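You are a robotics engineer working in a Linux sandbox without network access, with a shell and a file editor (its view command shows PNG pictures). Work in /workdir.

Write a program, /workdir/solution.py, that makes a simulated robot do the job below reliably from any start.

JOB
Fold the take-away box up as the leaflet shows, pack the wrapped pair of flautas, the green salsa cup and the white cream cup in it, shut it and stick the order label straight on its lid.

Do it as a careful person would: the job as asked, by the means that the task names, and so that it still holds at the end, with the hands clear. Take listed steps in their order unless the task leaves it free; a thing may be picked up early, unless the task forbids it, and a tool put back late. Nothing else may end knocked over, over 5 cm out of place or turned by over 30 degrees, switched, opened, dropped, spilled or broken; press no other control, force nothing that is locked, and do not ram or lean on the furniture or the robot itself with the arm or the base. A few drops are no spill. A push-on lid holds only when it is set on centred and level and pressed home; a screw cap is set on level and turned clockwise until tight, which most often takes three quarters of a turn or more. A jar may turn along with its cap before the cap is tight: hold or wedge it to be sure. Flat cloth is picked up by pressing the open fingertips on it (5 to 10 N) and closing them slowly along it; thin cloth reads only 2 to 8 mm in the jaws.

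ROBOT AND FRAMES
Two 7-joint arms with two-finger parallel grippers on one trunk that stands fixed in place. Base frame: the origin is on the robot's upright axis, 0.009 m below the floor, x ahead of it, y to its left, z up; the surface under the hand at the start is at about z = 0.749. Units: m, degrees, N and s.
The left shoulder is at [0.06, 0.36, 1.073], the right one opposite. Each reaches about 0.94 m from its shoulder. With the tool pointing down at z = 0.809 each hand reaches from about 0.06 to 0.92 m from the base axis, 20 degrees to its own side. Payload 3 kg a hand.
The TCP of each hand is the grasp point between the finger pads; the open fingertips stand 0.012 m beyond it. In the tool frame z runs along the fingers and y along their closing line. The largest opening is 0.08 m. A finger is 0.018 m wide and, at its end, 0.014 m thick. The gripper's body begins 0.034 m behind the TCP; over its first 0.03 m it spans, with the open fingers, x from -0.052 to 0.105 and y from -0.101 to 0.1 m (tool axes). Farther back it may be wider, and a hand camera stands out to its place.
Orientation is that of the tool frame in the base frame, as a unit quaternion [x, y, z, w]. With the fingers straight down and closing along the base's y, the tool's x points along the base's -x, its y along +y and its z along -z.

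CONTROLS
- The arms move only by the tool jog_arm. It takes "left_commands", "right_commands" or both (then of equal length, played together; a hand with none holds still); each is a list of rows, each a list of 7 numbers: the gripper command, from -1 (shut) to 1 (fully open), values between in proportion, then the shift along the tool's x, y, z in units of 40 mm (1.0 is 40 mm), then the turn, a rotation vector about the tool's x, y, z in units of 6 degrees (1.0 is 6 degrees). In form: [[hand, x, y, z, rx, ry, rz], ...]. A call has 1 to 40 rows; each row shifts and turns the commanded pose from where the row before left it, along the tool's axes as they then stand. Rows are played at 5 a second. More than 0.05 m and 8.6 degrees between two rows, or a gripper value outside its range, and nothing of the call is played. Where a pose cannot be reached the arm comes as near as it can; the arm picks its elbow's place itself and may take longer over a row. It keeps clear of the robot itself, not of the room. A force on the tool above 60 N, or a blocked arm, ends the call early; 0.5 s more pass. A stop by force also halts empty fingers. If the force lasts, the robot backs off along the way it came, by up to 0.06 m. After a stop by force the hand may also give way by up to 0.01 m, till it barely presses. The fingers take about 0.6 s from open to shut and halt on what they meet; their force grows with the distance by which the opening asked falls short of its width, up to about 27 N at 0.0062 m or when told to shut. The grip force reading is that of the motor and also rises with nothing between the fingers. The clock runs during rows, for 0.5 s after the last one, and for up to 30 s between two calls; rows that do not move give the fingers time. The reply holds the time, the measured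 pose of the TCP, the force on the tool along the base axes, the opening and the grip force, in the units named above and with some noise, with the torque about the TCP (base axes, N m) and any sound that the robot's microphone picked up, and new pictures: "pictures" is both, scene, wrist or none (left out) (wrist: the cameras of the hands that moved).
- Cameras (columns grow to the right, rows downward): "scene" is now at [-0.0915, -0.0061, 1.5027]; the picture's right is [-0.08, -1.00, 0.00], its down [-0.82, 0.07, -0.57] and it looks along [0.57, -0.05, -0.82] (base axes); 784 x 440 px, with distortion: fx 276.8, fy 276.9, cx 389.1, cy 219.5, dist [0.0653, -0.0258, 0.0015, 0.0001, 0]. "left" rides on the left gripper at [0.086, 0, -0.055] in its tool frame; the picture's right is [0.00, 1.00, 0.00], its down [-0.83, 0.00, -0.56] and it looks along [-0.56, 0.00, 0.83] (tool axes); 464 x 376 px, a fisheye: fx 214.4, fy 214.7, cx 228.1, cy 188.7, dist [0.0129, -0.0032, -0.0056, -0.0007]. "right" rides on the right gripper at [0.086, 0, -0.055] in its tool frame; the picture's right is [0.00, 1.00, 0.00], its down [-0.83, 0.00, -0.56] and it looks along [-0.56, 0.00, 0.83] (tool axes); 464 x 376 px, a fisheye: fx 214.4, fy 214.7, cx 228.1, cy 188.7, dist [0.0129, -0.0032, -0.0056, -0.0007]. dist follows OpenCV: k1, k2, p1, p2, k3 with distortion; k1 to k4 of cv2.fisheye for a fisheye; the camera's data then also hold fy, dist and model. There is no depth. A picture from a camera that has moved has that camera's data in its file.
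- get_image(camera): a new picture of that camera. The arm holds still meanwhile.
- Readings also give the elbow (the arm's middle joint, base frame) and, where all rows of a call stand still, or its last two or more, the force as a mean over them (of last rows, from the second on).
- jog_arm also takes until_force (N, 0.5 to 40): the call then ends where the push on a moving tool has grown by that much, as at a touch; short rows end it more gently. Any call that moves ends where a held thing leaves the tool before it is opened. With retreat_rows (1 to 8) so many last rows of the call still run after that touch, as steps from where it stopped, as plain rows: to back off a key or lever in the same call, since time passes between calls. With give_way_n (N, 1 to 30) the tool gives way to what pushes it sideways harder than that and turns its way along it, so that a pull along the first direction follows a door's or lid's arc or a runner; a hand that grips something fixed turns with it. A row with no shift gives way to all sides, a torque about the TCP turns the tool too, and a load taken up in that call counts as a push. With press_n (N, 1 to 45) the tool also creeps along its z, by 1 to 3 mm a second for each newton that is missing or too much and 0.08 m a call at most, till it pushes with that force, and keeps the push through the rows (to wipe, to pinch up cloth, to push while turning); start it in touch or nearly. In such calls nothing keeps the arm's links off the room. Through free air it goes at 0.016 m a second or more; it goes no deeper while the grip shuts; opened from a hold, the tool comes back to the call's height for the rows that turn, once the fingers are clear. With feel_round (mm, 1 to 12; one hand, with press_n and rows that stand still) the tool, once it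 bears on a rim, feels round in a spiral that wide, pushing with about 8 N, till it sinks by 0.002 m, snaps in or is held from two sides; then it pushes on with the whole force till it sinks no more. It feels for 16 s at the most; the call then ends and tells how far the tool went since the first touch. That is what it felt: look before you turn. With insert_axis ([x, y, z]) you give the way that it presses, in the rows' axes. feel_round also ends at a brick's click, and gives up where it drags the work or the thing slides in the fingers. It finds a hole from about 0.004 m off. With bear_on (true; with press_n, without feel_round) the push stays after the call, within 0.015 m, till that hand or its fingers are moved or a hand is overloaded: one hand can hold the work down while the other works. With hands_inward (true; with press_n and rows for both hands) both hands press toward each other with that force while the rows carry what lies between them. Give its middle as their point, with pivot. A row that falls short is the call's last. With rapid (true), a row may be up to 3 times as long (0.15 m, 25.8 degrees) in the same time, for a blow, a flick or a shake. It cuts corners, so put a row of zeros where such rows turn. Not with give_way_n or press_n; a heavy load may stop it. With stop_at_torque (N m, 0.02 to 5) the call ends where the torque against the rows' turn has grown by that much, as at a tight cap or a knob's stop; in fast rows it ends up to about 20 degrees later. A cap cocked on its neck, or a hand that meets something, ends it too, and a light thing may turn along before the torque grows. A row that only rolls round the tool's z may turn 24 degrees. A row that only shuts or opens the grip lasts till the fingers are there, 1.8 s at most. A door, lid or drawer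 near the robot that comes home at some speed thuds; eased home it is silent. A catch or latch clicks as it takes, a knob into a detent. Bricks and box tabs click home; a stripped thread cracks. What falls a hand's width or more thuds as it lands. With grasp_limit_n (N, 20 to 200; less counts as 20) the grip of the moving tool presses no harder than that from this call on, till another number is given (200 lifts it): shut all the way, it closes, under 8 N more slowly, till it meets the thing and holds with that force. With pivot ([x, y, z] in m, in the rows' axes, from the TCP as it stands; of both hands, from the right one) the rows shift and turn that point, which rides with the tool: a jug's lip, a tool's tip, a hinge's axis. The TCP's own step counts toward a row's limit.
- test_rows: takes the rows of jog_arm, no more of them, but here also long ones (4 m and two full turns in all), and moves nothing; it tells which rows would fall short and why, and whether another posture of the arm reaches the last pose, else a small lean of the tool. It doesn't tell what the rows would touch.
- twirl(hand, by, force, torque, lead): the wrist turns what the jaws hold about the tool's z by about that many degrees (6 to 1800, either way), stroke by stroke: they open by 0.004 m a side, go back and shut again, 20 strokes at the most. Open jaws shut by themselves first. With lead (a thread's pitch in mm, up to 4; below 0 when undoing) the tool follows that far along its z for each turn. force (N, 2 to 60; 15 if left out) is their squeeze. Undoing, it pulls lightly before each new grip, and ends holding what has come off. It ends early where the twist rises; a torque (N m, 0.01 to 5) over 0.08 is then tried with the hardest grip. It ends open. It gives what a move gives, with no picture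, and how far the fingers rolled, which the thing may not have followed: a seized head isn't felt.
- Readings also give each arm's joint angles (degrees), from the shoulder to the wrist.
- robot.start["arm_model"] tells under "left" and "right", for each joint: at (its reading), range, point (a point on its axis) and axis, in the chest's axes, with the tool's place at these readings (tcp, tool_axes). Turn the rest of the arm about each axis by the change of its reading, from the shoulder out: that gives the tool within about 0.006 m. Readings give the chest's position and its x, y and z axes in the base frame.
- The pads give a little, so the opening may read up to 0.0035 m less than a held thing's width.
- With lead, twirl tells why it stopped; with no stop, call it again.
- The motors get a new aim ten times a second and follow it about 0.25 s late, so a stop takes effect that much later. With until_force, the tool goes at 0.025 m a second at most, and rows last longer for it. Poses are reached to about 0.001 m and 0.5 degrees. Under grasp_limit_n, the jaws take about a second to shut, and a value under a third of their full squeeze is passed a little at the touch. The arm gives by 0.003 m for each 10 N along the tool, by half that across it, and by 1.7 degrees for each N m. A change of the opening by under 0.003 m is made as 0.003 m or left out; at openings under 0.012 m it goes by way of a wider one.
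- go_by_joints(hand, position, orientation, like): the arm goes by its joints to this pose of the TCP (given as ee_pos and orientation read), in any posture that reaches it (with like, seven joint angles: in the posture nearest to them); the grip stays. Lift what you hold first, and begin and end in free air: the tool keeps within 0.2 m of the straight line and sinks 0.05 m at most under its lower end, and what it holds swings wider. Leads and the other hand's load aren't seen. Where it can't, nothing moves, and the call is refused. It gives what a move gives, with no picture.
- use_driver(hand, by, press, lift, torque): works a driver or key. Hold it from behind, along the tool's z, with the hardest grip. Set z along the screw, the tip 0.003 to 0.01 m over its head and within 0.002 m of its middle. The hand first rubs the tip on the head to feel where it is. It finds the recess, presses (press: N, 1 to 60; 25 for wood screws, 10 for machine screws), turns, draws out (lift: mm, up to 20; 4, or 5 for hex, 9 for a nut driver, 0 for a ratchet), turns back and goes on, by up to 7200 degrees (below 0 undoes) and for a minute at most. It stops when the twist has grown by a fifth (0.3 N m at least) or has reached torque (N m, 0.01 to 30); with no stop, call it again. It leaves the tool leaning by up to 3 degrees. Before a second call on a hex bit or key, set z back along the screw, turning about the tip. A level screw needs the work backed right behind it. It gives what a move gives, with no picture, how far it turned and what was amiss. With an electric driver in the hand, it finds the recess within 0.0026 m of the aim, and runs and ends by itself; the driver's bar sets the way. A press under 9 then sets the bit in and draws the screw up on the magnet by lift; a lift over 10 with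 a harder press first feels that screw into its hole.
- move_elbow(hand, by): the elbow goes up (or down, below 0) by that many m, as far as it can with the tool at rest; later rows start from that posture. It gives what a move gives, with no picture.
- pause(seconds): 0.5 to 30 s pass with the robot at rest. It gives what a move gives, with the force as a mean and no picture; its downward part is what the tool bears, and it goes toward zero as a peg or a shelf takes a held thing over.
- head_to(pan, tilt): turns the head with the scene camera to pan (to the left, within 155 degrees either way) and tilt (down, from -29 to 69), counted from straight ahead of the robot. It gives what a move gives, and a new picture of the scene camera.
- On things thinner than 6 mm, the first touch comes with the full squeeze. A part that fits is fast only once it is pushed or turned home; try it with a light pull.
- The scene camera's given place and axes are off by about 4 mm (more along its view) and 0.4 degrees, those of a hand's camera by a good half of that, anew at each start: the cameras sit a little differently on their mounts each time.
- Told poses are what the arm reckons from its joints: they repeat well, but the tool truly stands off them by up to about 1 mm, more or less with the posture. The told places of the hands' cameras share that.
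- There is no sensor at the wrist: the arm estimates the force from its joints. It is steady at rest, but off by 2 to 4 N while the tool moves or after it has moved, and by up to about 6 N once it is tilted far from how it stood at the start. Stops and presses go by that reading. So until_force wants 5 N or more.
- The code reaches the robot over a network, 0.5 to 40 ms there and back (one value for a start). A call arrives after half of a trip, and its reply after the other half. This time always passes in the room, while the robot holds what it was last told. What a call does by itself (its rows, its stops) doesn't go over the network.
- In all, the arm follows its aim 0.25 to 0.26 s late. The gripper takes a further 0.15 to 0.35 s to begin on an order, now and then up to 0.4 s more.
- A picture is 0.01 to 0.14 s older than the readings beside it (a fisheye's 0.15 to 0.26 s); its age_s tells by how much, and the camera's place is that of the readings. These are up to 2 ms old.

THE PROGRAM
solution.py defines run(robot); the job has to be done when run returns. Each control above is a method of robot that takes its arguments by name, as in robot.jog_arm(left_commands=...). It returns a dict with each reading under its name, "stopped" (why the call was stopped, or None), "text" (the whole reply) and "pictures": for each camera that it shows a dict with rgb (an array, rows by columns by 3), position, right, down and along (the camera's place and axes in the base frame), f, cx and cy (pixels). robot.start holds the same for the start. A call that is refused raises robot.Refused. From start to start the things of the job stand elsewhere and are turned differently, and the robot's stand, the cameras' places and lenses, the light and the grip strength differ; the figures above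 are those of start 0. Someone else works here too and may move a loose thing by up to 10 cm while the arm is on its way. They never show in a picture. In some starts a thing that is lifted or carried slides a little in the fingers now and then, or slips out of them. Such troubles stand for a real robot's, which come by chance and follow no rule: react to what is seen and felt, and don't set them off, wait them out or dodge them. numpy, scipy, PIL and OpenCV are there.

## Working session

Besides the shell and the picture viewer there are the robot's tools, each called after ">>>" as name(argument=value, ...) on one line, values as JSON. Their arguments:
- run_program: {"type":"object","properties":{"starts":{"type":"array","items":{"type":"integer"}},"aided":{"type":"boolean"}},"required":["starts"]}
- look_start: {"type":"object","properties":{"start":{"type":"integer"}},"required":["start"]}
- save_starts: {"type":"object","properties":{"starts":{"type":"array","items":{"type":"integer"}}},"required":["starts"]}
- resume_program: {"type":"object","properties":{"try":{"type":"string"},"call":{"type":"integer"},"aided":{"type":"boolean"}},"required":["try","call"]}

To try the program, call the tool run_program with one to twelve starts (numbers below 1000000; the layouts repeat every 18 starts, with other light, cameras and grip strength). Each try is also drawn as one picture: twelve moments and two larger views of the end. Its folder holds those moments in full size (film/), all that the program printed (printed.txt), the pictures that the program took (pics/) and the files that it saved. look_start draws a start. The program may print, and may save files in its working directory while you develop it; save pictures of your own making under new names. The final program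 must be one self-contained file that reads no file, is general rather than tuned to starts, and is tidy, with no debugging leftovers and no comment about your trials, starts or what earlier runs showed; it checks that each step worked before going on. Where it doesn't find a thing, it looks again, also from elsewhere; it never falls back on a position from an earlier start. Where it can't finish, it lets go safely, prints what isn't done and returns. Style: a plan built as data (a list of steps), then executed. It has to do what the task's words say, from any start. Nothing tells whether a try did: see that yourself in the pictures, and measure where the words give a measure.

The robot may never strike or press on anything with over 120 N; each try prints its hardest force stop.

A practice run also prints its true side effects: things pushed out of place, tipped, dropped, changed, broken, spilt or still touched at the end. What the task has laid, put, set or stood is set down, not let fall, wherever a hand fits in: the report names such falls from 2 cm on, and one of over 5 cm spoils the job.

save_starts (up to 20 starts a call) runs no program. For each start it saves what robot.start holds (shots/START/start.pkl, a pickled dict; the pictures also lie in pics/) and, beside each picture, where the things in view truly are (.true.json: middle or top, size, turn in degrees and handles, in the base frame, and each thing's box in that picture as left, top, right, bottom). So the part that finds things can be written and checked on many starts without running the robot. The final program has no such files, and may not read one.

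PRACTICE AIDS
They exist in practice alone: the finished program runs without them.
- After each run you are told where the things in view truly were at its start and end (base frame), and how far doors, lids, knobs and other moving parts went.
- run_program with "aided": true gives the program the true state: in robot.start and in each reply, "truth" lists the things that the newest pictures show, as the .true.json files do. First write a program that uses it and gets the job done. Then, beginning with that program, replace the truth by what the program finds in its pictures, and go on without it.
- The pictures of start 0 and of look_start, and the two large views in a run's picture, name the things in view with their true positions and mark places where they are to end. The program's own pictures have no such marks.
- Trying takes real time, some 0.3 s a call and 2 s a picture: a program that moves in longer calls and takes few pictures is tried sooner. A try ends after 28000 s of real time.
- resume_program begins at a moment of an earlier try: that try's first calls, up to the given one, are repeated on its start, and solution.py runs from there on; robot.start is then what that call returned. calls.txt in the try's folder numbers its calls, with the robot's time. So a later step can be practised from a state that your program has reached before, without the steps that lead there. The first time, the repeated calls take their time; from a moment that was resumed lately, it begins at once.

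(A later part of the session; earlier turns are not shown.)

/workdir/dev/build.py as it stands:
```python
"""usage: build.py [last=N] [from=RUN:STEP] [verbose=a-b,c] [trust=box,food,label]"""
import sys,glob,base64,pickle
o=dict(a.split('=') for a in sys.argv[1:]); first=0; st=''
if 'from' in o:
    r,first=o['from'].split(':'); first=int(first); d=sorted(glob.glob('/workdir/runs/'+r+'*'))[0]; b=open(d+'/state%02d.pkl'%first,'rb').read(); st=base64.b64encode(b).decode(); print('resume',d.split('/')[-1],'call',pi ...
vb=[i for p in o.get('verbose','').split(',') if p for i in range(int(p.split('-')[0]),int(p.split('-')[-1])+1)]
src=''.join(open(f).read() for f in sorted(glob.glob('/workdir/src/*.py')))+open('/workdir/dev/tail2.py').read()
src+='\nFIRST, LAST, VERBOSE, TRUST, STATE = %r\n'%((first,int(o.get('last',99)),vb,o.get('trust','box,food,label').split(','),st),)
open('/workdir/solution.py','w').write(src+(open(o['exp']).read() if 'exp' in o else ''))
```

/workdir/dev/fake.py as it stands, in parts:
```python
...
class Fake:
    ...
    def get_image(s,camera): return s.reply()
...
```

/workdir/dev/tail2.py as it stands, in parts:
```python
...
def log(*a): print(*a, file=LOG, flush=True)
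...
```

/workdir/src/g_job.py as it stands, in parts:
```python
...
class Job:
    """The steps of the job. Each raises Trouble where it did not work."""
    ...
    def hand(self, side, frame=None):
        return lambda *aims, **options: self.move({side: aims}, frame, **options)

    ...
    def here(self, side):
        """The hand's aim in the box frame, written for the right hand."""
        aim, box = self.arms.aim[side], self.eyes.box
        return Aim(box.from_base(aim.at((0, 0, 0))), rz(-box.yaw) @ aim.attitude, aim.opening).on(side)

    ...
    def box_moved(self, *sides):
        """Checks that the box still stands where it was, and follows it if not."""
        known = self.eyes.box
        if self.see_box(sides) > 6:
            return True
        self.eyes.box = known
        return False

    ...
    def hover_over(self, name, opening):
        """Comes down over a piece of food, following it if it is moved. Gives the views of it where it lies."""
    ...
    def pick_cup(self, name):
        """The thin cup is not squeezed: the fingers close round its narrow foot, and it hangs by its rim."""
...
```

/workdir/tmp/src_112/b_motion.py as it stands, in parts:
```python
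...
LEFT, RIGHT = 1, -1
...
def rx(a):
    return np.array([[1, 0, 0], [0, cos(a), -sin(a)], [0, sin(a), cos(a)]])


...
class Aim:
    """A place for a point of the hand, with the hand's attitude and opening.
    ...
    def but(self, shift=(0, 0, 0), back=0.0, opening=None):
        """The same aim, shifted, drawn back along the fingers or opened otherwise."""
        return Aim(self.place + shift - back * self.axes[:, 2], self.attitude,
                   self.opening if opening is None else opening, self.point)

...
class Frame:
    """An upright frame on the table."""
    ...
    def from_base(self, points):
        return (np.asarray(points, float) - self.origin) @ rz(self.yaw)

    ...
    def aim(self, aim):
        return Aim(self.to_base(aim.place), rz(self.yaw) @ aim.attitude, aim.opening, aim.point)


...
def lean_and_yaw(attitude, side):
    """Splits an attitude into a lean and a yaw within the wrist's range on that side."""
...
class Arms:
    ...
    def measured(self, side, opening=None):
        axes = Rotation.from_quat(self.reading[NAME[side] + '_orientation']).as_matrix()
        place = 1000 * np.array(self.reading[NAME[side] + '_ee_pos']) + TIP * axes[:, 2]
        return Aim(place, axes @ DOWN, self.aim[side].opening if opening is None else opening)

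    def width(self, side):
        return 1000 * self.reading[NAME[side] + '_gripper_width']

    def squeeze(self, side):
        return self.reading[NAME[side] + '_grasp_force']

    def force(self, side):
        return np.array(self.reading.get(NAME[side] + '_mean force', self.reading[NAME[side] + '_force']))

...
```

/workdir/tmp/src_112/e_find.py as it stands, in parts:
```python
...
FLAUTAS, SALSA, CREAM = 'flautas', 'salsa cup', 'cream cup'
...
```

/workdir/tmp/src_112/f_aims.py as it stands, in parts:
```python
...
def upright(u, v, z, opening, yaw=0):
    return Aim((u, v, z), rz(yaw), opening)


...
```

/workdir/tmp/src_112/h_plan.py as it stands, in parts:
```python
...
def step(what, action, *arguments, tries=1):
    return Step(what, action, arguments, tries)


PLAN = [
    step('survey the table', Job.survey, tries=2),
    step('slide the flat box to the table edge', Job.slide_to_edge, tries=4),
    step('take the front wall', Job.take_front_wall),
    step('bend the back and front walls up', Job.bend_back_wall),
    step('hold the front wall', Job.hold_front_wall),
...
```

```bash
cd /workdir && cat > tmp/e126.py <<'EOF'
def probe(job):
    A = job.arms
    job.hover_over(SALSA, 80)
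    yaw = lean_and_yaw(A.aim[LEFT].attitude, LEFT)[1]
    def cup():
        job.robot.T = {}; job.robot.get_image(camera='left'); t = job.robot.T.get('green salsa cup')
        return 1000 * np.array(t['centre']), t['tilt'], 1000 * t['size'][0]
    c0, _, D = cup(); z0 = None
    for over, sg in ((4, 1), (4, -1), (5, 1), (5, -1), (6, 1), (6, -1), (3, 1), (3, -1), (2, 1), (1, 1)):
        c = cup()[0]
        spot = Frame(*c[:2], z0 or job.eyes.food[SALSA].origin[2], yaw); hand = job.hand(LEFT, spot)
        hand(upright(0, 0, 36, D + 17)); hand(upright(0, 0, 8, D + 17), speed=40)
        if not z0:
            hand(upright(0, 0, -10, D + 17), speed=10, until_force=6)
            z0 = spot.origin[2] = A.measured(LEFT).place[2]
        g = D - over + 0.35
        hand(upright(0, 0, 1, g), wait=4); o = ['over %.1f sq %.1f' % (D - A.width(LEFT), A.squeeze(LEFT))]
        def show(tag):
            c, t, _ = cup(); p = spot.from_base(c); o.append('%s v%.1f z%.1f t%d' % (tag, p[1], c[2] - c0[2], t)); return c[2] - c0[2]
        hand(upright(0, 0, 15, g), speed=20); show('up')
        down = Aim((0, 0, 10.5), rx(9 * sg), g)
        hand(down, speed=20); show('lean')
        hand(down.but(opening=D + 7), wait=4); show('open')
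        down = Aim((0, 0, 8), rx(10 * sg), D + 7)
        hand(down, speed=20); show('dip')
        hand(down.but(opening=D + 14), wait=2); show('wide')
        hand(down.but(back=12, opening=D + 14), speed=50)
        if show('back') > 2:
            hand(upright(0, 0, 1, D + 14), speed=20); hand(upright(0, 0, 1, 80), wait=3)
        hand(upright(0, 0, 36, 80), speed=50)
        log('   >', ' | '.join(o))
PLAN[27] = step('probe', probe)
EOF
python dev/build.py trust= from=118_start24:27 last=27 exp=tmp/e126.py
```

```text
resume 118_start24 call 261
```

>>> resume_program(try="118_start24", call=261, aided=true)

```text
start 24: the program ran to its end; ended at 551 s after 182 calls; force stops 0; side effects: none; picture: runs/126_start24/film.png
truly, at the start (base frame, m): take-away box middle [0.438, -0.119, 0.732], turned -45.0 degrees; wrapped pair of flautas middle [0.424, 0.421, 0.753], turned -25.0 degrees; take-away box inside top [0.44, -0.116, 0.734], turned -45.0 degrees; green salsa cup middle [0.351, 0.355, 0.752], turned -25.0 degrees; white cream cup middle [0.421, 0.323, 0.752], turned -25.0 degrees; order label middle [0.381, -0.426, 0.806], turned -105.0 degrees; take-away box right back ear middle [0.589, -0.139, 0.732], turned to 0.0 degrees (shut 90.0, open 0.0); take-away box right lid wing middle [0.646, -0.064, 0.732], turned to 0.0 degrees (shut 90.0, open 0.0); take-away box right wall top middle [0.555, -0.234, 0.732], turned to 0.0 degrees (shut 90.0, open 0.0); take-away box right outer wall middle [0.53, -0.21, 0.732], turned to 0.0 degrees (shut 90.0, open 0.0); take-away box right inner wall middle [0.58, -0.258, 0.732], turned to 0.0 degrees (shut 90.0, open 0.0); box leaflet middle [0.855, -0.06, 0.864], turned -82.0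 degrees; take-away box back wall middle [0.503, -0.052, 0.732], turned to -0.0 degrees (shut 90.0, open 0.0); take-away box lid middle [0.567, 0.013, 0.732], turned to 0.0 degrees (shut 90.0, open 0.0); pink prep board middle [0.402, 0.374, 0.735], turned -25.0 degrees; striped tortilla cloth middle [0.652, 0.457, 0.749], its own corners [[0.755, 0.413, 0.735], [0.709, 0.497, 0.738], [0.602, 0.433, 0.739], [0.689, 0.45, 0.753]], 19% lying open
truly, at the end (base frame, m): take-away box middle [0.436, -0.019, 0.732], turned -89.0 degrees; wrapped pair of flautas middle [0.47, -0.02, 0.747], turned -89.0 degrees; take-away box inside top [0.44, -0.019, 0.734], turned -89.0 degrees; green salsa cup middle [0.354, 0.373, 0.752], turned -21.0 degrees; white cream cup middle [0.424, 0.326, 0.752], turned -24.0 degrees; order label middle [0.381, -0.426, 0.806], turned -105.0 degrees; pink prep board middle [0.411, 0.386, 0.735], turned -23.0 degrees; take-away box right wall top middle [0.437, -0.114, 0.796], turned to 83.7 degrees (shut 90.0, open 0.0); take-away box right lid wing middle [0.539, -0.108, 0.847], turned to 81.6 degrees (shut 90.0, open 0.0); take-away box right outer wall middle [0.437, -0.118, 0.764], turned to 89.6 degrees (shut 90.0, open 0.0); take-away box right inner wall middle [0.437, -0.111, 0.765], turned to 95.6 degrees (shut 90.0, open 0.0); label feeder middle [0.406, -0.433, 0.768], turned -105.0 degrees; take-away box front wall middle [0.374, -0.02, 0.764], turned to 89.6 degrees (shut 90.0, open 0.0); take-away box lid middle [0.549, -0.018, 0.827], turned to -58.4 degrees (shut 90.0, open 0.0); take-away box back wall middle [0.497, -0.018, 0.764], turned to 89.5 degrees (shut 90.0, open 0.0); take-away box tuck flap middle [0.595, -0.017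, 0.885], turned to 69.2 degrees (shut 90.0, open 0.0)
truly, parts that move: take-away box right back ear turns from 90 (shut) to 0 (open) degrees: 0 at the start, 0 to 89.5 on the way, 89.5 at the end; take-away box right lid wing turns from 90 (shut) to 0 (open) degrees: 0 at the start, 0 to 81.6 on the way, 81.6 at the end; take-away box right wall top turns from 90 (shut) to 0 (open) degrees: 0 at the start, 0 to 83.7 on the way, 83.7 at the end; take-away box right outer wall turns from 90 (shut) to 0 (open) degrees: 0 at the start, 0 to 89.6 on the way, 89.6 at the end; take-away box right inner wall turns from 90 (shut) to 0 (open) degrees: 0 at the start, 0 to 95.6 on the way, 95.6 at the end; take-away box back wall turns from 90 (shut) to 0 (open) degrees: -0 at the start, -0 to 89.5 on the way, 89.5 at the end; take-away box lid turns from 90 (shut) to 0 (open) degrees: 0 at the start, -58.4 to 0 on the way, -58.4 at the end; take-away box left wall top turns from 90 (shut) to 0 (open) degrees: 83.9 at the start, 83.9 to 83.9 on the way, 83.9 at the end
```

```bash
cd /workdir && grep '   >\|TROUBLE' runs/126_start24/log.txt
```

```text
   > over 4.1 sq 0.1 | up v-0.9 z12.0 t0 | lean v1.4 z8.0 t9 | open v5.0 z0.0 t0 | dip v5.0 z-1.0 t0 | wide v7.2 z-1.0 t0 | back v7.2 z0.0 t0
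   > over 4.1 sq 0.0 | up v-0.5 z12.0 t0 | lean v-1.4 z7.0 t9 | open v-3.2 z0.0 t0 | dip v-3.2 z-1.0 t0 | wide v-4.6 z-1.0 t0 | back v-4.6 z0.0 t0
   > over 4.9 sq 0.6 | up v-0.5 z13.0 t0 | lean v2.2 z9.0 t9 | open v5.2 z0.0 t0 | dip v5.2 z-1.0 t0 | wide v6.6 z-1.0 t0 | back v6.6 z0.0 t0
   > over 4.9 sq 0.6 | up v0.4 z14.0 t0 | lean v-1.9 z9.0 t9 | open v-4.6 z0.0 t0 | dip v-4.6 z-1.0 t0 | wide v-6.0 z-1.0 t0 | back v-6.0 z0.0 t0
   > over 5.8 sq 2.6 | up v0.0 z13.0 t0 | lean v1.4 z9.0 t9 | open v4.0 z0.0 t0 | dip v4.0 z-1.0 t0 | wide v4.5 z-1.0 t0 | back v4.5 z0.0 t0
   > over 5.5 sq 2.1 | up v0.0 z13.0 t0 | lean v-2.2 z8.0 t9 | open v-5.8 z0.0 t0 | dip v-5.8 z-1.0 t0 | wide v-8.1 z-1.0 t0 | back v-8.1 z0.0 t0
   > over 2.9 sq 0.7 | up v0.0 z12.0 t0 | lean v2.7 z7.0 t9 | open v5.3 z0.0 t0 | dip v5.3 z-1.0 t0 | wide v6.7 z-1.0 t0 | back v6.7 z0.0 t0
   > over 2.3 sq 0.2 | up v0.0 z11.0 t0 | lean v-1.4 z7.0 t9 | open v2.2 z0.0 t0 | dip v1.4 z-1.0 t0 | wide v0.0 z-1.0 t0 | back v0.0 z0.0 t0
   > over 2.3 sq 0.2 | up v0.5 z11.0 t0 | lean v1.4 z7.0 t9 | open v5.8 z0.0 t0 | dip v5.8 z-1.0 t0 | wide v7.2 z-1.0 t0 | back v7.2 z0.0 t0
   > over 0.3 sq 0.0 | up v0.0 z0.0 t0 | lean v1.4 z0.0 t0 | open v1.4 z0.0 t0 | dip v1.4 z-1.0 t0 | wide v3.6 z-1.0 t0 | back v3.6 z0.0 t0
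```

```bash
cd /workdir && cat > tmp/e127.py <<'EOF'
def old_close(self, hand, aim):
    start, places = self.arms.width(LEFT), []
    for way in (3, 0, 4, 7, 2, 6):
        hand(aim.but(opening=start - way))
        places.append(self.arms.width(LEFT) + way)
    start = (min(places) + max(places)) / 2
    opening = start - round(start - aim.opening) + 0.3
    hand(aim.but(opening=opening), wait=4)
    return opening
Job.close_softly = old_close
def probe(job):
    A = job.arms; v = 30
    job.pick_cup(SALSA)
    hand, (width, grip, _) = job.hand(LEFT), job.load
    def show(tag):
        job.robot.T = {}; job.robot.get_image(camera='left'); t = job.robot.T.get('green salsa cup')
        log('   >', tag, 'w %.1f' % A.width(LEFT), job.eyes.box.from_base(A.measured(LEFT).place), t and (job.eyes.box.from_base(1000 * np.array(t['centre'])), t['tilt']), A.force(LEFT))
    show('picked')
    down = Aim((-24, v + 4 * np.sign(v), 12.5), rx(9 * np.sign(v)), grip)
    hand(upright(-30, -200, 108, grip), upright(-24, v, 100, grip), speed=150)
    job.box_moved(RIGHT)
    hand(upright(-24, v, 40, grip), speed=60)
    hand(down, speed=20, until_force=8)
    down = job.here(LEFT)
    hand(down.but(opening=width + 7), wait=4); show('open')
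    for z in (11.5, 10.5, 9.5):
        down = Aim((-24, 34, z), rx(10), width + 7)
        hand(down, speed=20); show(z)
    hand(down.but(opening=width + 14), wait=2); show('wide')
    hand(down.but(back=10, opening=width + 14), speed=50); show('back')
    hand(down.but(back=30, opening=width + 14), speed=50); show('back')
PLAN[27] = step('probe', probe)
EOF
python dev/build.py trust= from=118_start24:27 last=27 exp=tmp/e127.py
```

```text
resume 118_start24 call 261
```

>>> resume_program(try="118_start24", call=261, aided=true)

```text
start 24: the program ran to its end; ended at 456 s after 44 calls; force stops 0; side effects: none; picture: runs/127_start24/film.png
truly, at the start (base frame, m): take-away box middle [0.438, -0.119, 0.732], turned -45.0 degrees; wrapped pair of flautas middle [0.424, 0.421, 0.753], turned -25.0 degrees; take-away box inside top [0.44, -0.116, 0.734], turned -45.0 degrees; green salsa cup middle [0.351, 0.355, 0.752], turned -25.0 degrees; white cream cup middle [0.421, 0.323, 0.752], turned -25.0 degrees; order label middle [0.381, -0.426, 0.806], turned -105.0 degrees; take-away box right back ear middle [0.589, -0.139, 0.732], turned to 0.0 degrees (shut 90.0, open 0.0); take-away box right lid wing middle [0.646, -0.064, 0.732], turned to 0.0 degrees (shut 90.0, open 0.0); take-away box right wall top middle [0.555, -0.234, 0.732], turned to 0.0 degrees (shut 90.0, open 0.0); take-away box right outer wall middle [0.53, -0.21, 0.732], turned to 0.0 degrees (shut 90.0, open 0.0); take-away box right inner wall middle [0.58, -0.258, 0.732], turned to 0.0 degrees (shut 90.0, open 0.0); box leaflet middle [0.855, -0.06, 0.864], turned -82.0 degrees; take-away box back wall middle [0.503, -0.052, 0.732], turned to -0.0 degrees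 (shut 90.0, open 0.0); take-away box lid middle [0.567, 0.013, 0.732], turned to 0.0 degrees (shut 90.0, open 0.0); pink prep board middle [0.402, 0.374, 0.735], turned -25.0 degrees; striped tortilla cloth middle [0.652, 0.457, 0.749], its own corners [[0.755, 0.413, 0.735], [0.709, 0.497, 0.738], [0.602, 0.433, 0.739], [0.689, 0.45, 0.753]], 19% lying open
truly, at the end (base frame, m): take-away box middle [0.435, -0.019, 0.732], turned -89.0 degrees; wrapped pair of flautas middle [0.47, -0.02, 0.747], turned -89.0 degrees; green salsa cup middle [0.416, -0.052, 0.746], turned 5.0 degrees; white cream cup middle [0.421, 0.323, 0.752], turned -25.0 degrees; order label middle [0.381, -0.426, 0.806], turned -105.0 degrees; take-away box front wall middle [0.374, -0.02, 0.764], turned to 89.6 degrees (shut 90.0, open 0.0); take-away box right inner wall middle [0.437, -0.11, 0.765], turned to 95.6 degrees (shut 90.0, open 0.0); take-away box right wall top middle [0.437, -0.114, 0.796], turned to 83.7 degrees (shut 90.0, open 0.0); take-away box right outer wall middle [0.437, -0.117, 0.764], turned to 89.6 degrees (shut 90.0, open 0.0); take-away box back wall middle [0.497, -0.018, 0.764], turned to 89.5 degrees (shut 90.0, open 0.0); take-away box left inner wall middle [0.434, 0.073, 0.765], turned to 95.4 degrees (shut 90.0, open 0.0); take-away box left wall top middle [0.434, 0.076, 0.796], turned to 83.9 degrees (shut 90.0, open 0.0); take-away box left outer wall middle [0.433, 0.08, 0.764], turned to 89.6 degrees (shut 90.0, open 0.0); take-away box lid middle [0.548, -0.017, 0.827], turned to -58.0 degrees (shut 90.0, open 0.0); take-away box right lid wing middle [0.539, -0.107, 0.847], turned to 81.6 degrees (shut 90.0, open 0.0); take-away box left lid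 wing middle [0.535, 0.073, 0.847], turned to 82.3 degrees (shut 90.0, open 0.0)
truly, parts that move: take-away box right back ear turns from 90 (shut) to 0 (open) degrees: 0 at the start, 0 to 89.5 on the way, 89.5 at the end; take-away box right lid wing turns from 90 (shut) to 0 (open) degrees: 0 at the start, 0 to 81.6 on the way, 81.6 at the end; take-away box right wall top turns from 90 (shut) to 0 (open) degrees: 0 at the start, 0 to 83.7 on the way, 83.7 at the end; take-away box right outer wall turns from 90 (shut) to 0 (open) degrees: 0 at the start, 0 to 89.6 on the way, 89.6 at the end; take-away box right inner wall turns from 90 (shut) to 0 (open) degrees: 0 at the start, 0 to 95.6 on the way, 95.6 at the end; take-away box back wall turns from 90 (shut) to 0 (open) degrees: -0 at the start, -0 to 89.5 on the way, 89.5 at the end; take-away box lid turns from 90 (shut) to 0 (open) degrees: 0 at the start, -58.4 to 0 on the way, -58 at the end; take-away box left wall top turns from 90 (shut) to 0 (open) degrees: 83.9 at the start, 83.9 to 83.9 on the way, 83.9 at the end
```

```bash
cd /workdir && grep '   >\|TROUBLE' runs/127_start24/log.txt; grep '   >' runs/124_start24/log.txt
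```

```text
   > picked w 53.9 [-79.  380.7 113.5] (array([-76.4, 378.4, 122.8]), 0) [ 3.6  0.2 -0.4]
   > open w 64.1 [-23.4 -34.   13.3] (array([-20.8, -32.8,  14.8]), 0) [2.1 0.6 0.1]
   > 11.5 w 64.1 [-23.4 -33.8  12.1] (array([-20.8, -32.8,  14.8]), 0) [ 2.1  0.3 -1. ]
   > 10.5 w 64.1 [-23.5 -34.   10.9] (array([-20.8, -32.8,  14.8]), 0) [0.5 0.1 0.8]
   > 9.5 w 63.8 [-23.5 -34.   10.5] (array([-20.8, -32.8,  14.8]), 0) [0.7 0.  2. ]
   > wide w 70.8 [-23.4 -34.5  10.7] (array([-20.8, -31.8,  14.8]), 0) [ 0.6 -1.3  3.8]
   > back w 70.8 [-23.7 -32.   19.4] (array([-20.8, -31.8,  14.8]), 0) [2.3 1.  0.5]
   > back w 70.8 [-23.3 -29.   39.3] (array([-20.8, -31.8,  14.8]), 0) [ 1.3  2.  -0.7]
   > open w 64.1 (array([-19.7, -27.8,  16.8]), 2) [1.6 0.6 1.4]
   > 6 w 64.1 (array([-19.7, -27.8,  20.8]), 5) [ 1.9  0.7 -2.3]
   > 3 w 63.8 (array([-19.8, -28.8,  24.8]), 8) [ 1.8  1.5 -2.2]
   > 0 w 63.8 (array([-19.8, -28.8,  27.8]), 11) [ 1.3  2.4 -0.7]
   > -3 w 64.1 (array([-19.8, -28.8,  31.8]), 14) [ 1.8  2.2 -1.5]
   > -6 w 64.1 (array([-19.8, -28.8,  35.8]), 17) [ 1.   1.5 -1.3]
   > -9 w 63.8 (array([-19.8, -28.8,  39.8]), 20) [ 0.4  1.1 -1.4]
   > -12 w 64.1 (array([-20.8, -29.8,  42.8]), 23) [ 0.6  2.6 -1.8]
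   > -15 w 63.8 (array([-20.8, -29.8,  44.8]), 24) [ 0.5  2.4 -2.1]
   > -20 w 64.1 (array([-19.8, -29.8,  44.8]), 25) [-1.   1.8 -0.7]
```

```bash
cd /workdir && sed -i "/show('picked')/d" tmp/e127.py && python dev/build.py trust= from=118_start24:27 last=27 exp=tmp/e127.py
```

```text
resume 118_start24 call 261
```

>>> resume_program(try="118_start24", call=261, aided=true)

```text
start 24: the program ran to its end; ended at 456 s after 43 calls; force stops 0; side effects: none; picture: runs/128_start24/film.png
truly, at the start (base frame, m): take-away box middle [0.438, -0.119, 0.732], turned -45.0 degrees; wrapped pair of flautas middle [0.424, 0.421, 0.753], turned -25.0 degrees; take-away box inside top [0.44, -0.116, 0.734], turned -45.0 degrees; green salsa cup middle [0.351, 0.355, 0.752], turned -25.0 degrees; white cream cup middle [0.421, 0.323, 0.752], turned -25.0 degrees; order label middle [0.381, -0.426, 0.806], turned -105.0 degrees; take-away box right back ear middle [0.589, -0.139, 0.732], turned to 0.0 degrees (shut 90.0, open 0.0); take-away box right lid wing middle [0.646, -0.064, 0.732], turned to 0.0 degrees (shut 90.0, open 0.0); take-away box right wall top middle [0.555, -0.234, 0.732], turned to 0.0 degrees (shut 90.0, open 0.0); take-away box right outer wall middle [0.53, -0.21, 0.732], turned to 0.0 degrees (shut 90.0, open 0.0); take-away box right inner wall middle [0.58, -0.258, 0.732], turned to 0.0 degrees (shut 90.0, open 0.0); box leaflet middle [0.855, -0.06, 0.864], turned -82.0 degrees; take-away box back wall middle [0.503, -0.052, 0.732], turned to -0.0 degrees (shut 90.0, open 0.0); take-away box lid middle [0.567, 0.013, 0.732], turned to 0.0 degrees (shut 90.0, open 0.0); pink prep board middle [0.402, 0.374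, 0.735], turned -25.0 degrees; striped tortilla cloth middle [0.652, 0.457, 0.749], its own corners [[0.755, 0.413, 0.735], [0.709, 0.497, 0.738], [0.602, 0.433, 0.739], [0.689, 0.45, 0.753]], 19% lying open
truly, at the end (base frame, m): take-away box middle [0.436, -0.018, 0.732], turned -89.0 degrees; wrapped pair of flautas middle [0.47, -0.02, 0.747], turned -89.0 degrees; green salsa cup middle [0.416, -0.048, 0.746], turned 6.0 degrees; white cream cup middle [0.421, 0.323, 0.752], turned -25.0 degrees; order label middle [0.381, -0.426, 0.806], turned -105.0 degrees; take-away box front wall middle [0.374, -0.019, 0.764], turned to 89.6 degrees (shut 90.0, open 0.0); take-away box right inner wall middle [0.437, -0.11, 0.765], turned to 95.5 degrees (shut 90.0, open 0.0); take-away box right wall top middle [0.437, -0.114, 0.796], turned to 83.8 degrees (shut 90.0, open 0.0); take-away box right outer wall middle [0.437, -0.117, 0.764], turned to 89.6 degrees (shut 90.0, open 0.0); take-away box back wall middle [0.497, -0.018, 0.764], turned to 89.5 degrees (shut 90.0, open 0.0); take-away box left inner wall middle [0.434, 0.073, 0.765], turned to 95.4 degrees (shut 90.0, open 0.0); take-away box left wall top middle [0.434, 0.077, 0.796], turned to 83.9 degrees (shut 90.0, open 0.0); take-away box left outer wall middle [0.434, 0.08, 0.764], turned to 89.6 degrees (shut 90.0, open 0.0); take-away box lid middle [0.549, -0.017, 0.827], turned to -58.0 degrees (shut 90.0, open 0.0); take-away box right lid wing middle [0.539, -0.107, 0.847], turned to 81.6 degrees (shut 90.0, open 0.0); take-away box left lid wing middle [0.536, 0.073, 0.847], turned to 82.3 degrees (shut 90.0, open 0.0)
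truly, parts that move: take-away box right back ear turns from 90 (shut) to 0 (open) degrees: 0 at the start, 0 to 89.5 on the way, 89.5 at the end; take-away box right lid wing turns from 90 (shut) to 0 (open) degrees: 0 at the start, 0 to 81.6 on the way, 81.6 at the end; take-away box right wall top turns from 90 (shut) to 0 (open) degrees: 0 at the start, 0 to 83.8 on the way, 83.8 at the end; take-away box right outer wall turns from 90 (shut) to 0 (open) degrees: 0 at the start, 0 to 89.6 on the way, 89.6 at the end; take-away box right inner wall turns from 90 (shut) to 0 (open) degrees: 0 at the start, 0 to 95.6 on the way, 95.5 at the end; take-away box back wall turns from 90 (shut) to 0 (open) degrees: -0 at the start, -0 to 89.5 on the way, 89.5 at the end; take-away box lid turns from 90 (shut) to 0 (open) degrees: 0 at the start, -58.4 to 0 on the way, -58 at the end; take-away box left wall top turns from 90 (shut) to 0 (open) degrees: 83.9 at the start, 83.9 to 83.9 on the way, 83.9 at the end
```

```bash
cd /workdir && grep '   >\|TROUBLE' runs/128_start24/log.txt
```

```text
   > open w 64.1 [-23.6 -34.3  12.9] (array([-20.7, -27.8,  16.8]), 3) [1.9 0.5 0.1]
   > 11.5 w 64.1 [-23.6 -33.9  11.7] (array([-20.7, -27.8,  15.8]), 2) [2.  1.3 1.2]
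   > 10.5 w 64.1 [-23.6 -34.1  10.6] (array([-20.7, -27.8,  14.8]), 0) [0.4 0.7 2.4]
   > 9.5 w 63.8 [-23.6 -34.2  10.2] (array([-20.7, -27.8,  14.8]), 0) [0.8 0.6 3.4]
   > wide w 70.8 [-23.5 -34.8  11. ] (array([-20.7, -27.8,  14.8]), 0) [ 0.9 -0.5  4.9]
   > back w 70.8 [-24.  -32.3  19.6] (array([-20.7, -27.8,  14.8]), 0) [2.  1.4 0. ]
   > back w 70.8 [-23.7 -28.8  39.6] (array([-20.7, -27.8,  14.8]), 0) [ 1.3  2.4 -0.6]
```

```bash
cd /workdir && cat src/e_find.py src/c_box.py
```

```text
# ---------------------------------------------------------------- finding the things

BOARD, FOOD_HEIGHT, FLAUTAS_WIDTH, FEEDER_HEIGHT = 8.0, 25.0, 50.0, 75.0
FLAUTAS, SALSA, CREAM = 'flautas', 'salsa cup', 'cream cup'
LABEL = rectangle(-57, 57, -38, 38)
FEEDER = rectangle(-34, 85, -60, 60)
FLAUTA_ENDS = [rectangle(-64, -32, -24, 24), rectangle(32, 64, -24, 24)]
PATTERNS = {
    'label': [('grey', [LABEL, FEEDER, FEEDER - (0, 0, FEEDER_HEIGHT)], 30, 0.5), ('light', [LABEL], 14, 1.0)],
    'board': [('pink', [rectangle(-86, 86, -101, 101)], 20, 1.0)],
    FLAUTAS: [('orange', FLAUTA_ENDS, 9, 0.6), ('checked', [rectangle(-25, 25, -25, 25, 8)], 14, 0.5)],
    'flautas end': [('warm', [rectangle(-22, 22, 51, 69)], 0, 1.0), ('warm', [rectangle(-22, 22, 69, 81)], 0, -1.0)],
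    SALSA: [('lime', [disc(27)], 9, 0.5), ('deep lime', [disc(27)], 9, 0.4), ('pale', [disc(27)], 9, 0.2),
            ('deep lime', [disc(17)], 0, -0.5), ('light', [disc(18)], 7, 0.8)],
    CREAM: [('pale', [disc(27)], 9, 0.45), ('light', [disc(27)], 9, 0.55), ('white', [disc(27)], 9, 0.22),
            ('deep lime', [disc(27)], 0, -1.5)],
}


def box_faces(frame, angles):
    return [frame.to_base(face) for skin in (-CARD / 2, CARD / 2) for face in folded(angles, skin)]


def hanging_label(droop, sag):
    """The label's outline from a level grip on its near right corner: it droops along and sags across."""
    slopes = droop * (1 - (1 - ramp(np.arange(12), 0.8, 11)) ** 3)
    spine = np.cumsum([(-9, 0, 0)] + [9.5 * np.array((cos(slope), 0, -sin(slope))) for slope in slopes], 0)
    return np.vstack([spine - (0, 12, 0), spine[::-1] + (0, 64, 0)]) @ rx(-sag).T


def find_table_edge(views, height):
    """A frame on the table's near edge, with x into the table: the straight step in colour that all views share."""
    grid = level_grid((345, -50, height), (165, 330), 3.0)
    steps, weights = 0, 0.5
    for view in views:
        colours, known = view.plan(np.log(view.rgb + 30), grid)
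        step, known = colours[4:] - colours[:-4], known[4:] * known[:-4]
        steps, weights = steps + known * np.minimum(np.linalg.norm(step, axis=2) + step[..., 0], 0.5), weights + known
    steps, across = np.float32(steps / weights), grid[0, :, 1] - grid[0, :, 1].mean()
    best = (None, 0.2)
    for yaw in np.arange(-15, 15.1, 0.5):
        rows = np.arange(len(steps))[:, None] - across * np.tan(np.radians(yaw)) / 3
        along = sample(steps, np.stack([np.indices(rows.shape)[1], rows], -1))
        scores = ndimage.uniform_filter1d(np.percentile(along, 45, axis=1), 3)
        if scores.max() > best[1]:
            best = Frame(*grid[scores.argmax() + 2].mean(0), yaw), scores.max()
    return best[0]


def rim(polygon):
    """Points all along a polygon's outline."""
    return np.vstack(np.linspace(polygon, np.roll(polygon, -1, 0), 40))


class Eyes:
    """Takes pictures and keeps what they told about the things."""

    def __init__(self, robot, arms):
        self.robot, self.arms = robot, arms
        self.mounts = {camera: np.zeros(6) for camera in ('scene', 'left', 'right')}
        self.box, self.creases = None, {}
        self.label, self.board, self.food = None, None, {}

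    def views_in(self, reply):
        hands = {name: self.arms.measured(side, self.arms.width(side)) for side, name in NAME.items()}
        return [View(camera, picture, self.mounts[camera], hands) for camera, picture in reply['pictures'].items()]

    def look(self, *cameras):
        self.arms.rest(0.5)
        return [view for camera in cameras for view in self.views_in(self.robot.get_image(camera=camera))]

    def find_blank(self, views):
        frame, score = scan(views, [('green', folded({}), 25, 1)], (500, 0, 745), (300, 450), range(-180, 180, 5), 5.0)
        if score > 0.6:
            self.box = frame
            self.gauge([view for view in views if view.camera != 'scene'], 15)
        return self.box

    def gauge(self, views, height_slack):
        """Fits the flat blank and the mounts of the hand cameras to views from several sides."""
        fit = Fit(views, lambda values: box_faces(Frame(*values), {}), [*self.box.origin, self.box.yaw],
                  [20, 20, height_slack, 6], 'green', adjust=('left', 'right'))
        if fit.share < 0.8:
            raise Trouble('the views of the flat box do not agree')
        self.box = Frame(*fit.values)
        for camera, mount in fit.mounts.items():
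            self.mounts[camera][:] = mount

    def find_box(self, views, *loose):
        """Measures the box's place and the angles of the named creases. Tells how far the place was off."""
        def shape(values):
            return box_faces(Frame(*values[:2], old.origin[2], values[2]), {**self.creases, **dict(zip(loose, values[3:]))})

        def fit_from(frame, bent=1.0):
            return Fit(views, shape, [*frame.origin[:2], frame.yaw, *[bent * self.creases.get(name, 0) for name in loose]],
                       [10, 10, 4] + [12] * len(loose), 'green')

        old = self.box
        fit = fit_from(old)
        if fit.share < 0.8:
            faces = folded(self.creases)
            lift = (0, 0, np.vstack(faces)[:, 2].mean())
            frame, _ = scan(views[:1], [('green', [face - lift for face in faces], 25, 1)], old.origin + lift, 130,
                            old.yaw + np.arange(-45, 46, 5), 4.0)
            fit = max(fit, fit_from(frame), key=lambda f: f.share)
            sprung_back = max((fit_from(old, bent) for bent in (0.75, 0.5, 0.25)), key=lambda f: f.share)
            fit = sprung_back if sprung_back.share > fit.share + 0.1 else fit
        if fit.share < 0.5:
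            raise Trouble('the box does not look as it should')
        self.box = Frame(*fit.values[:2], old.origin[2], fit.values[2])
        self.creases.update(zip(loose, fit.values[3:]))
        return self.box.gap(old)

    def find_board(self, views, middle, reach=160):
        """The corners of the board that the food lies on."""
        def shape(values):
            x, y, yaw, length, width = values
            return [Frame(x, y, middle[2], yaw).to_base(rectangle(-length, length, -width, width, z)) for z in (0, -BOARD)]

        frame, score = scan(views, PATTERNS['board'], middle, reach, range(-90, 90, 6), 5.0)
        if score < 0.35:
            return None
        fit = Fit(views, shape, [*frame.origin[:2], frame.yaw, 86, 101], [15, 15, 6, 10, 10], 'pink', (24, 14, 8, 4))
        return shape(fit.values)[0]

    def find_food(self, views, name, middle, reach):
        """The frame of a piece of food, with the origin under its middle, at the given middle's height."""
        lift = (0, 0, 0.6 * FOOD_HEIGHT if name == FLAUTAS else FOOD_HEIGHT)
        frame, score = scan(views, PATTERNS[name], np.add(middle, lift), reach, range(-90, 90, 6) if name == FLAUTAS else (0,))
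        if score < (0.33 if reach > 30 else 0.22):
            return None
        frame, _ = scan(views, PATTERNS[name], frame.origin, 8, frame.yaw + np.arange(-6, 7) if name == FLAUTAS else (0,), 1.0)
        return Frame(*(frame.origin - lift), frame.yaw)

    def find_held_flautas(self, views, grip):
        """How far the flautas, held over the box, have slid toward the camera."""
        frame, score = scan(views, PATTERNS['flautas end'], grip.origin, (4, 28), (grip.yaw,), 1.0)
        return grip.from_base(frame.origin)[1] if score > 0.25 else None

    def measure_cup(self, views, frame):
        """The diameter of a cup's lid."""
        fits = [Fit(views, lambda values: [disc(values[3])[::2] * 1.008 + values[:3]],
                    [*frame.to_base((0, 0, FOOD_HEIGHT - 1.5)), radius], [4, 4, 2, 4], reaches=(6, 4, 3))
                for radius in (31, 29, 27, 25)]
        return 2 * max(fits, key=lambda fit: fit.share - ramp(abs(fit.values[3] - 27.5), 4, 8)).values[3]

    def find_label(self, views, middle, reach=160):
        """The frame of the label on its feeder, with x toward its far end."""
        frame, score = scan(views, PATTERNS['label'], middle, reach, range(-72, 73, 4), 4.0)
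        if score < 0.35:
            return None
        return frame if views[0].camera == 'scene' else self.fit_label(views, frame)

    def fit_label(self, views, frame):
        fit = Fit(views, lambda values: [Frame(*values[:2], frame.origin[2], values[2]).to_base(LABEL)],
                  [*frame.origin[:2], frame.yaw], [8, 8, 5], reaches=(10, 5, 3))
        return Frame(*fit.values[:2], frame.origin[2], fit.values[2]) if fit.share > 0.4 else None

    def find_held_label(self, views, grip):
        """The frame in which the label hangs; it is that of the grip if the label has not slid."""
        fits = [Fit(views, lambda values: [Frame(*values[:2], grip.origin[2], values[2]).to_base(hanging_label(*values[3:]))],
                    [*grip.origin[:2], grip.yaw + turn, 17, 8], [8, 8, 6, 6, 3], 'pale', (24, 14, 8, 4, 3))
                for turn in (0, -12, 12)]
        fit = max(fits, key=lambda fit: round(fit.share, 1))
        return Frame(*fit.values[:2], grip.origin[2], fit.values[2]) if fit.share > 0.6 else None

# ---------------------------------------------------------------- the box's cut

CARD = 2.6
HALF_DEPTH, HALF_WIDTH, WALL = 61.5, 98.3, 63.0


def cut_pattern():
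    """The panels of the flat blank: name -> (parent, point on the crease, crease axis, outline)."""
    def both_sides(half):
        return half + [(u, -v) for u, v in reversed(half)]

    def both_ends(half):
        return half + [(-u, v) for u, v in reversed(half)]

    panels = {
        'floor': (None, None, None, both_sides([(-61.5, 98.3), (61.5, 98.3)])),
        'front': ('floor', (-61.5, 0), (0, 1), both_sides([(-114.5, 3), (-118, 8), (-124.5, 10), (-124.5, 95), (-61.5, 95)])),
        'back': ('floor', (61.5, 0), (0, -1), both_sides([(61.5, 95), (124.5, 95)])),
        'lid': ('back', (124.5, 0), (0, -1), both_sides([(124.5, 87), (244, 87)])),
        'tuck': ('lid', (244, 0), (0, -1), both_sides([(244, 81), (284, 81), (294, 76), (300, 65)])),
    }
    ear = [(63.5, 95), (63.5, 150), (105, 150), (119, 127), (121, 95)]
    wing = [(127.5, 87), (131, 100), (137, 110), (147, 120), (160, 130), (177, 140), (218, 140), (237, 87)]
    for side, name in NAME.items():
        for panel, parent, crease, outline in (
                ('front ear', 'front', 95, [(-u, v) for u, v in ear]),
                ('back ear', 'back', 95, ear),
                ('wing', 'lid', 87, wing),
                ('outer', 'floor', 98.3, both_ends([(61.5, 98.3), (61.5, 161.3)])),
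                ('top', name + ' outer', 161.3, both_ends([(58, 161.3), (58, 168)])),
                ('inner', name + ' top', 168, both_ends([(58, 168), (55.5, 227.5)]))):
            panels[f'{name} {panel}'] = (parent, (0, side * crease), (side, 0), [(u, side * v) for u, v in outline])
    return panels


PANELS = cut_pattern()


def folded(angles, skin=0.0):
    """The panels' outlines in the box frame, so far off the card's middle, with the creases bent by these angles."""
    placed, outlines = {}, []
    for name, (parent, crease, axis, outline) in PANELS.items():
        turn, shift = np.eye(3), np.array([0, 0, CARD / 2])
        if parent:
            bend = ry(axis[1] * angles.get(name, 0)) if axis[1] else rx(axis[0] * angles.get(name, 0))
            turn, shift = placed[parent]
            turn, shift = turn @ bend, shift + turn @ (np.eye(3) - bend) @ (*crease, 0)
        placed[name] = turn, shift
        outlines.append(np.array(outline, float) @ turn[:, :2].T + shift + skin * turn[:, 2])
    return outlines
```

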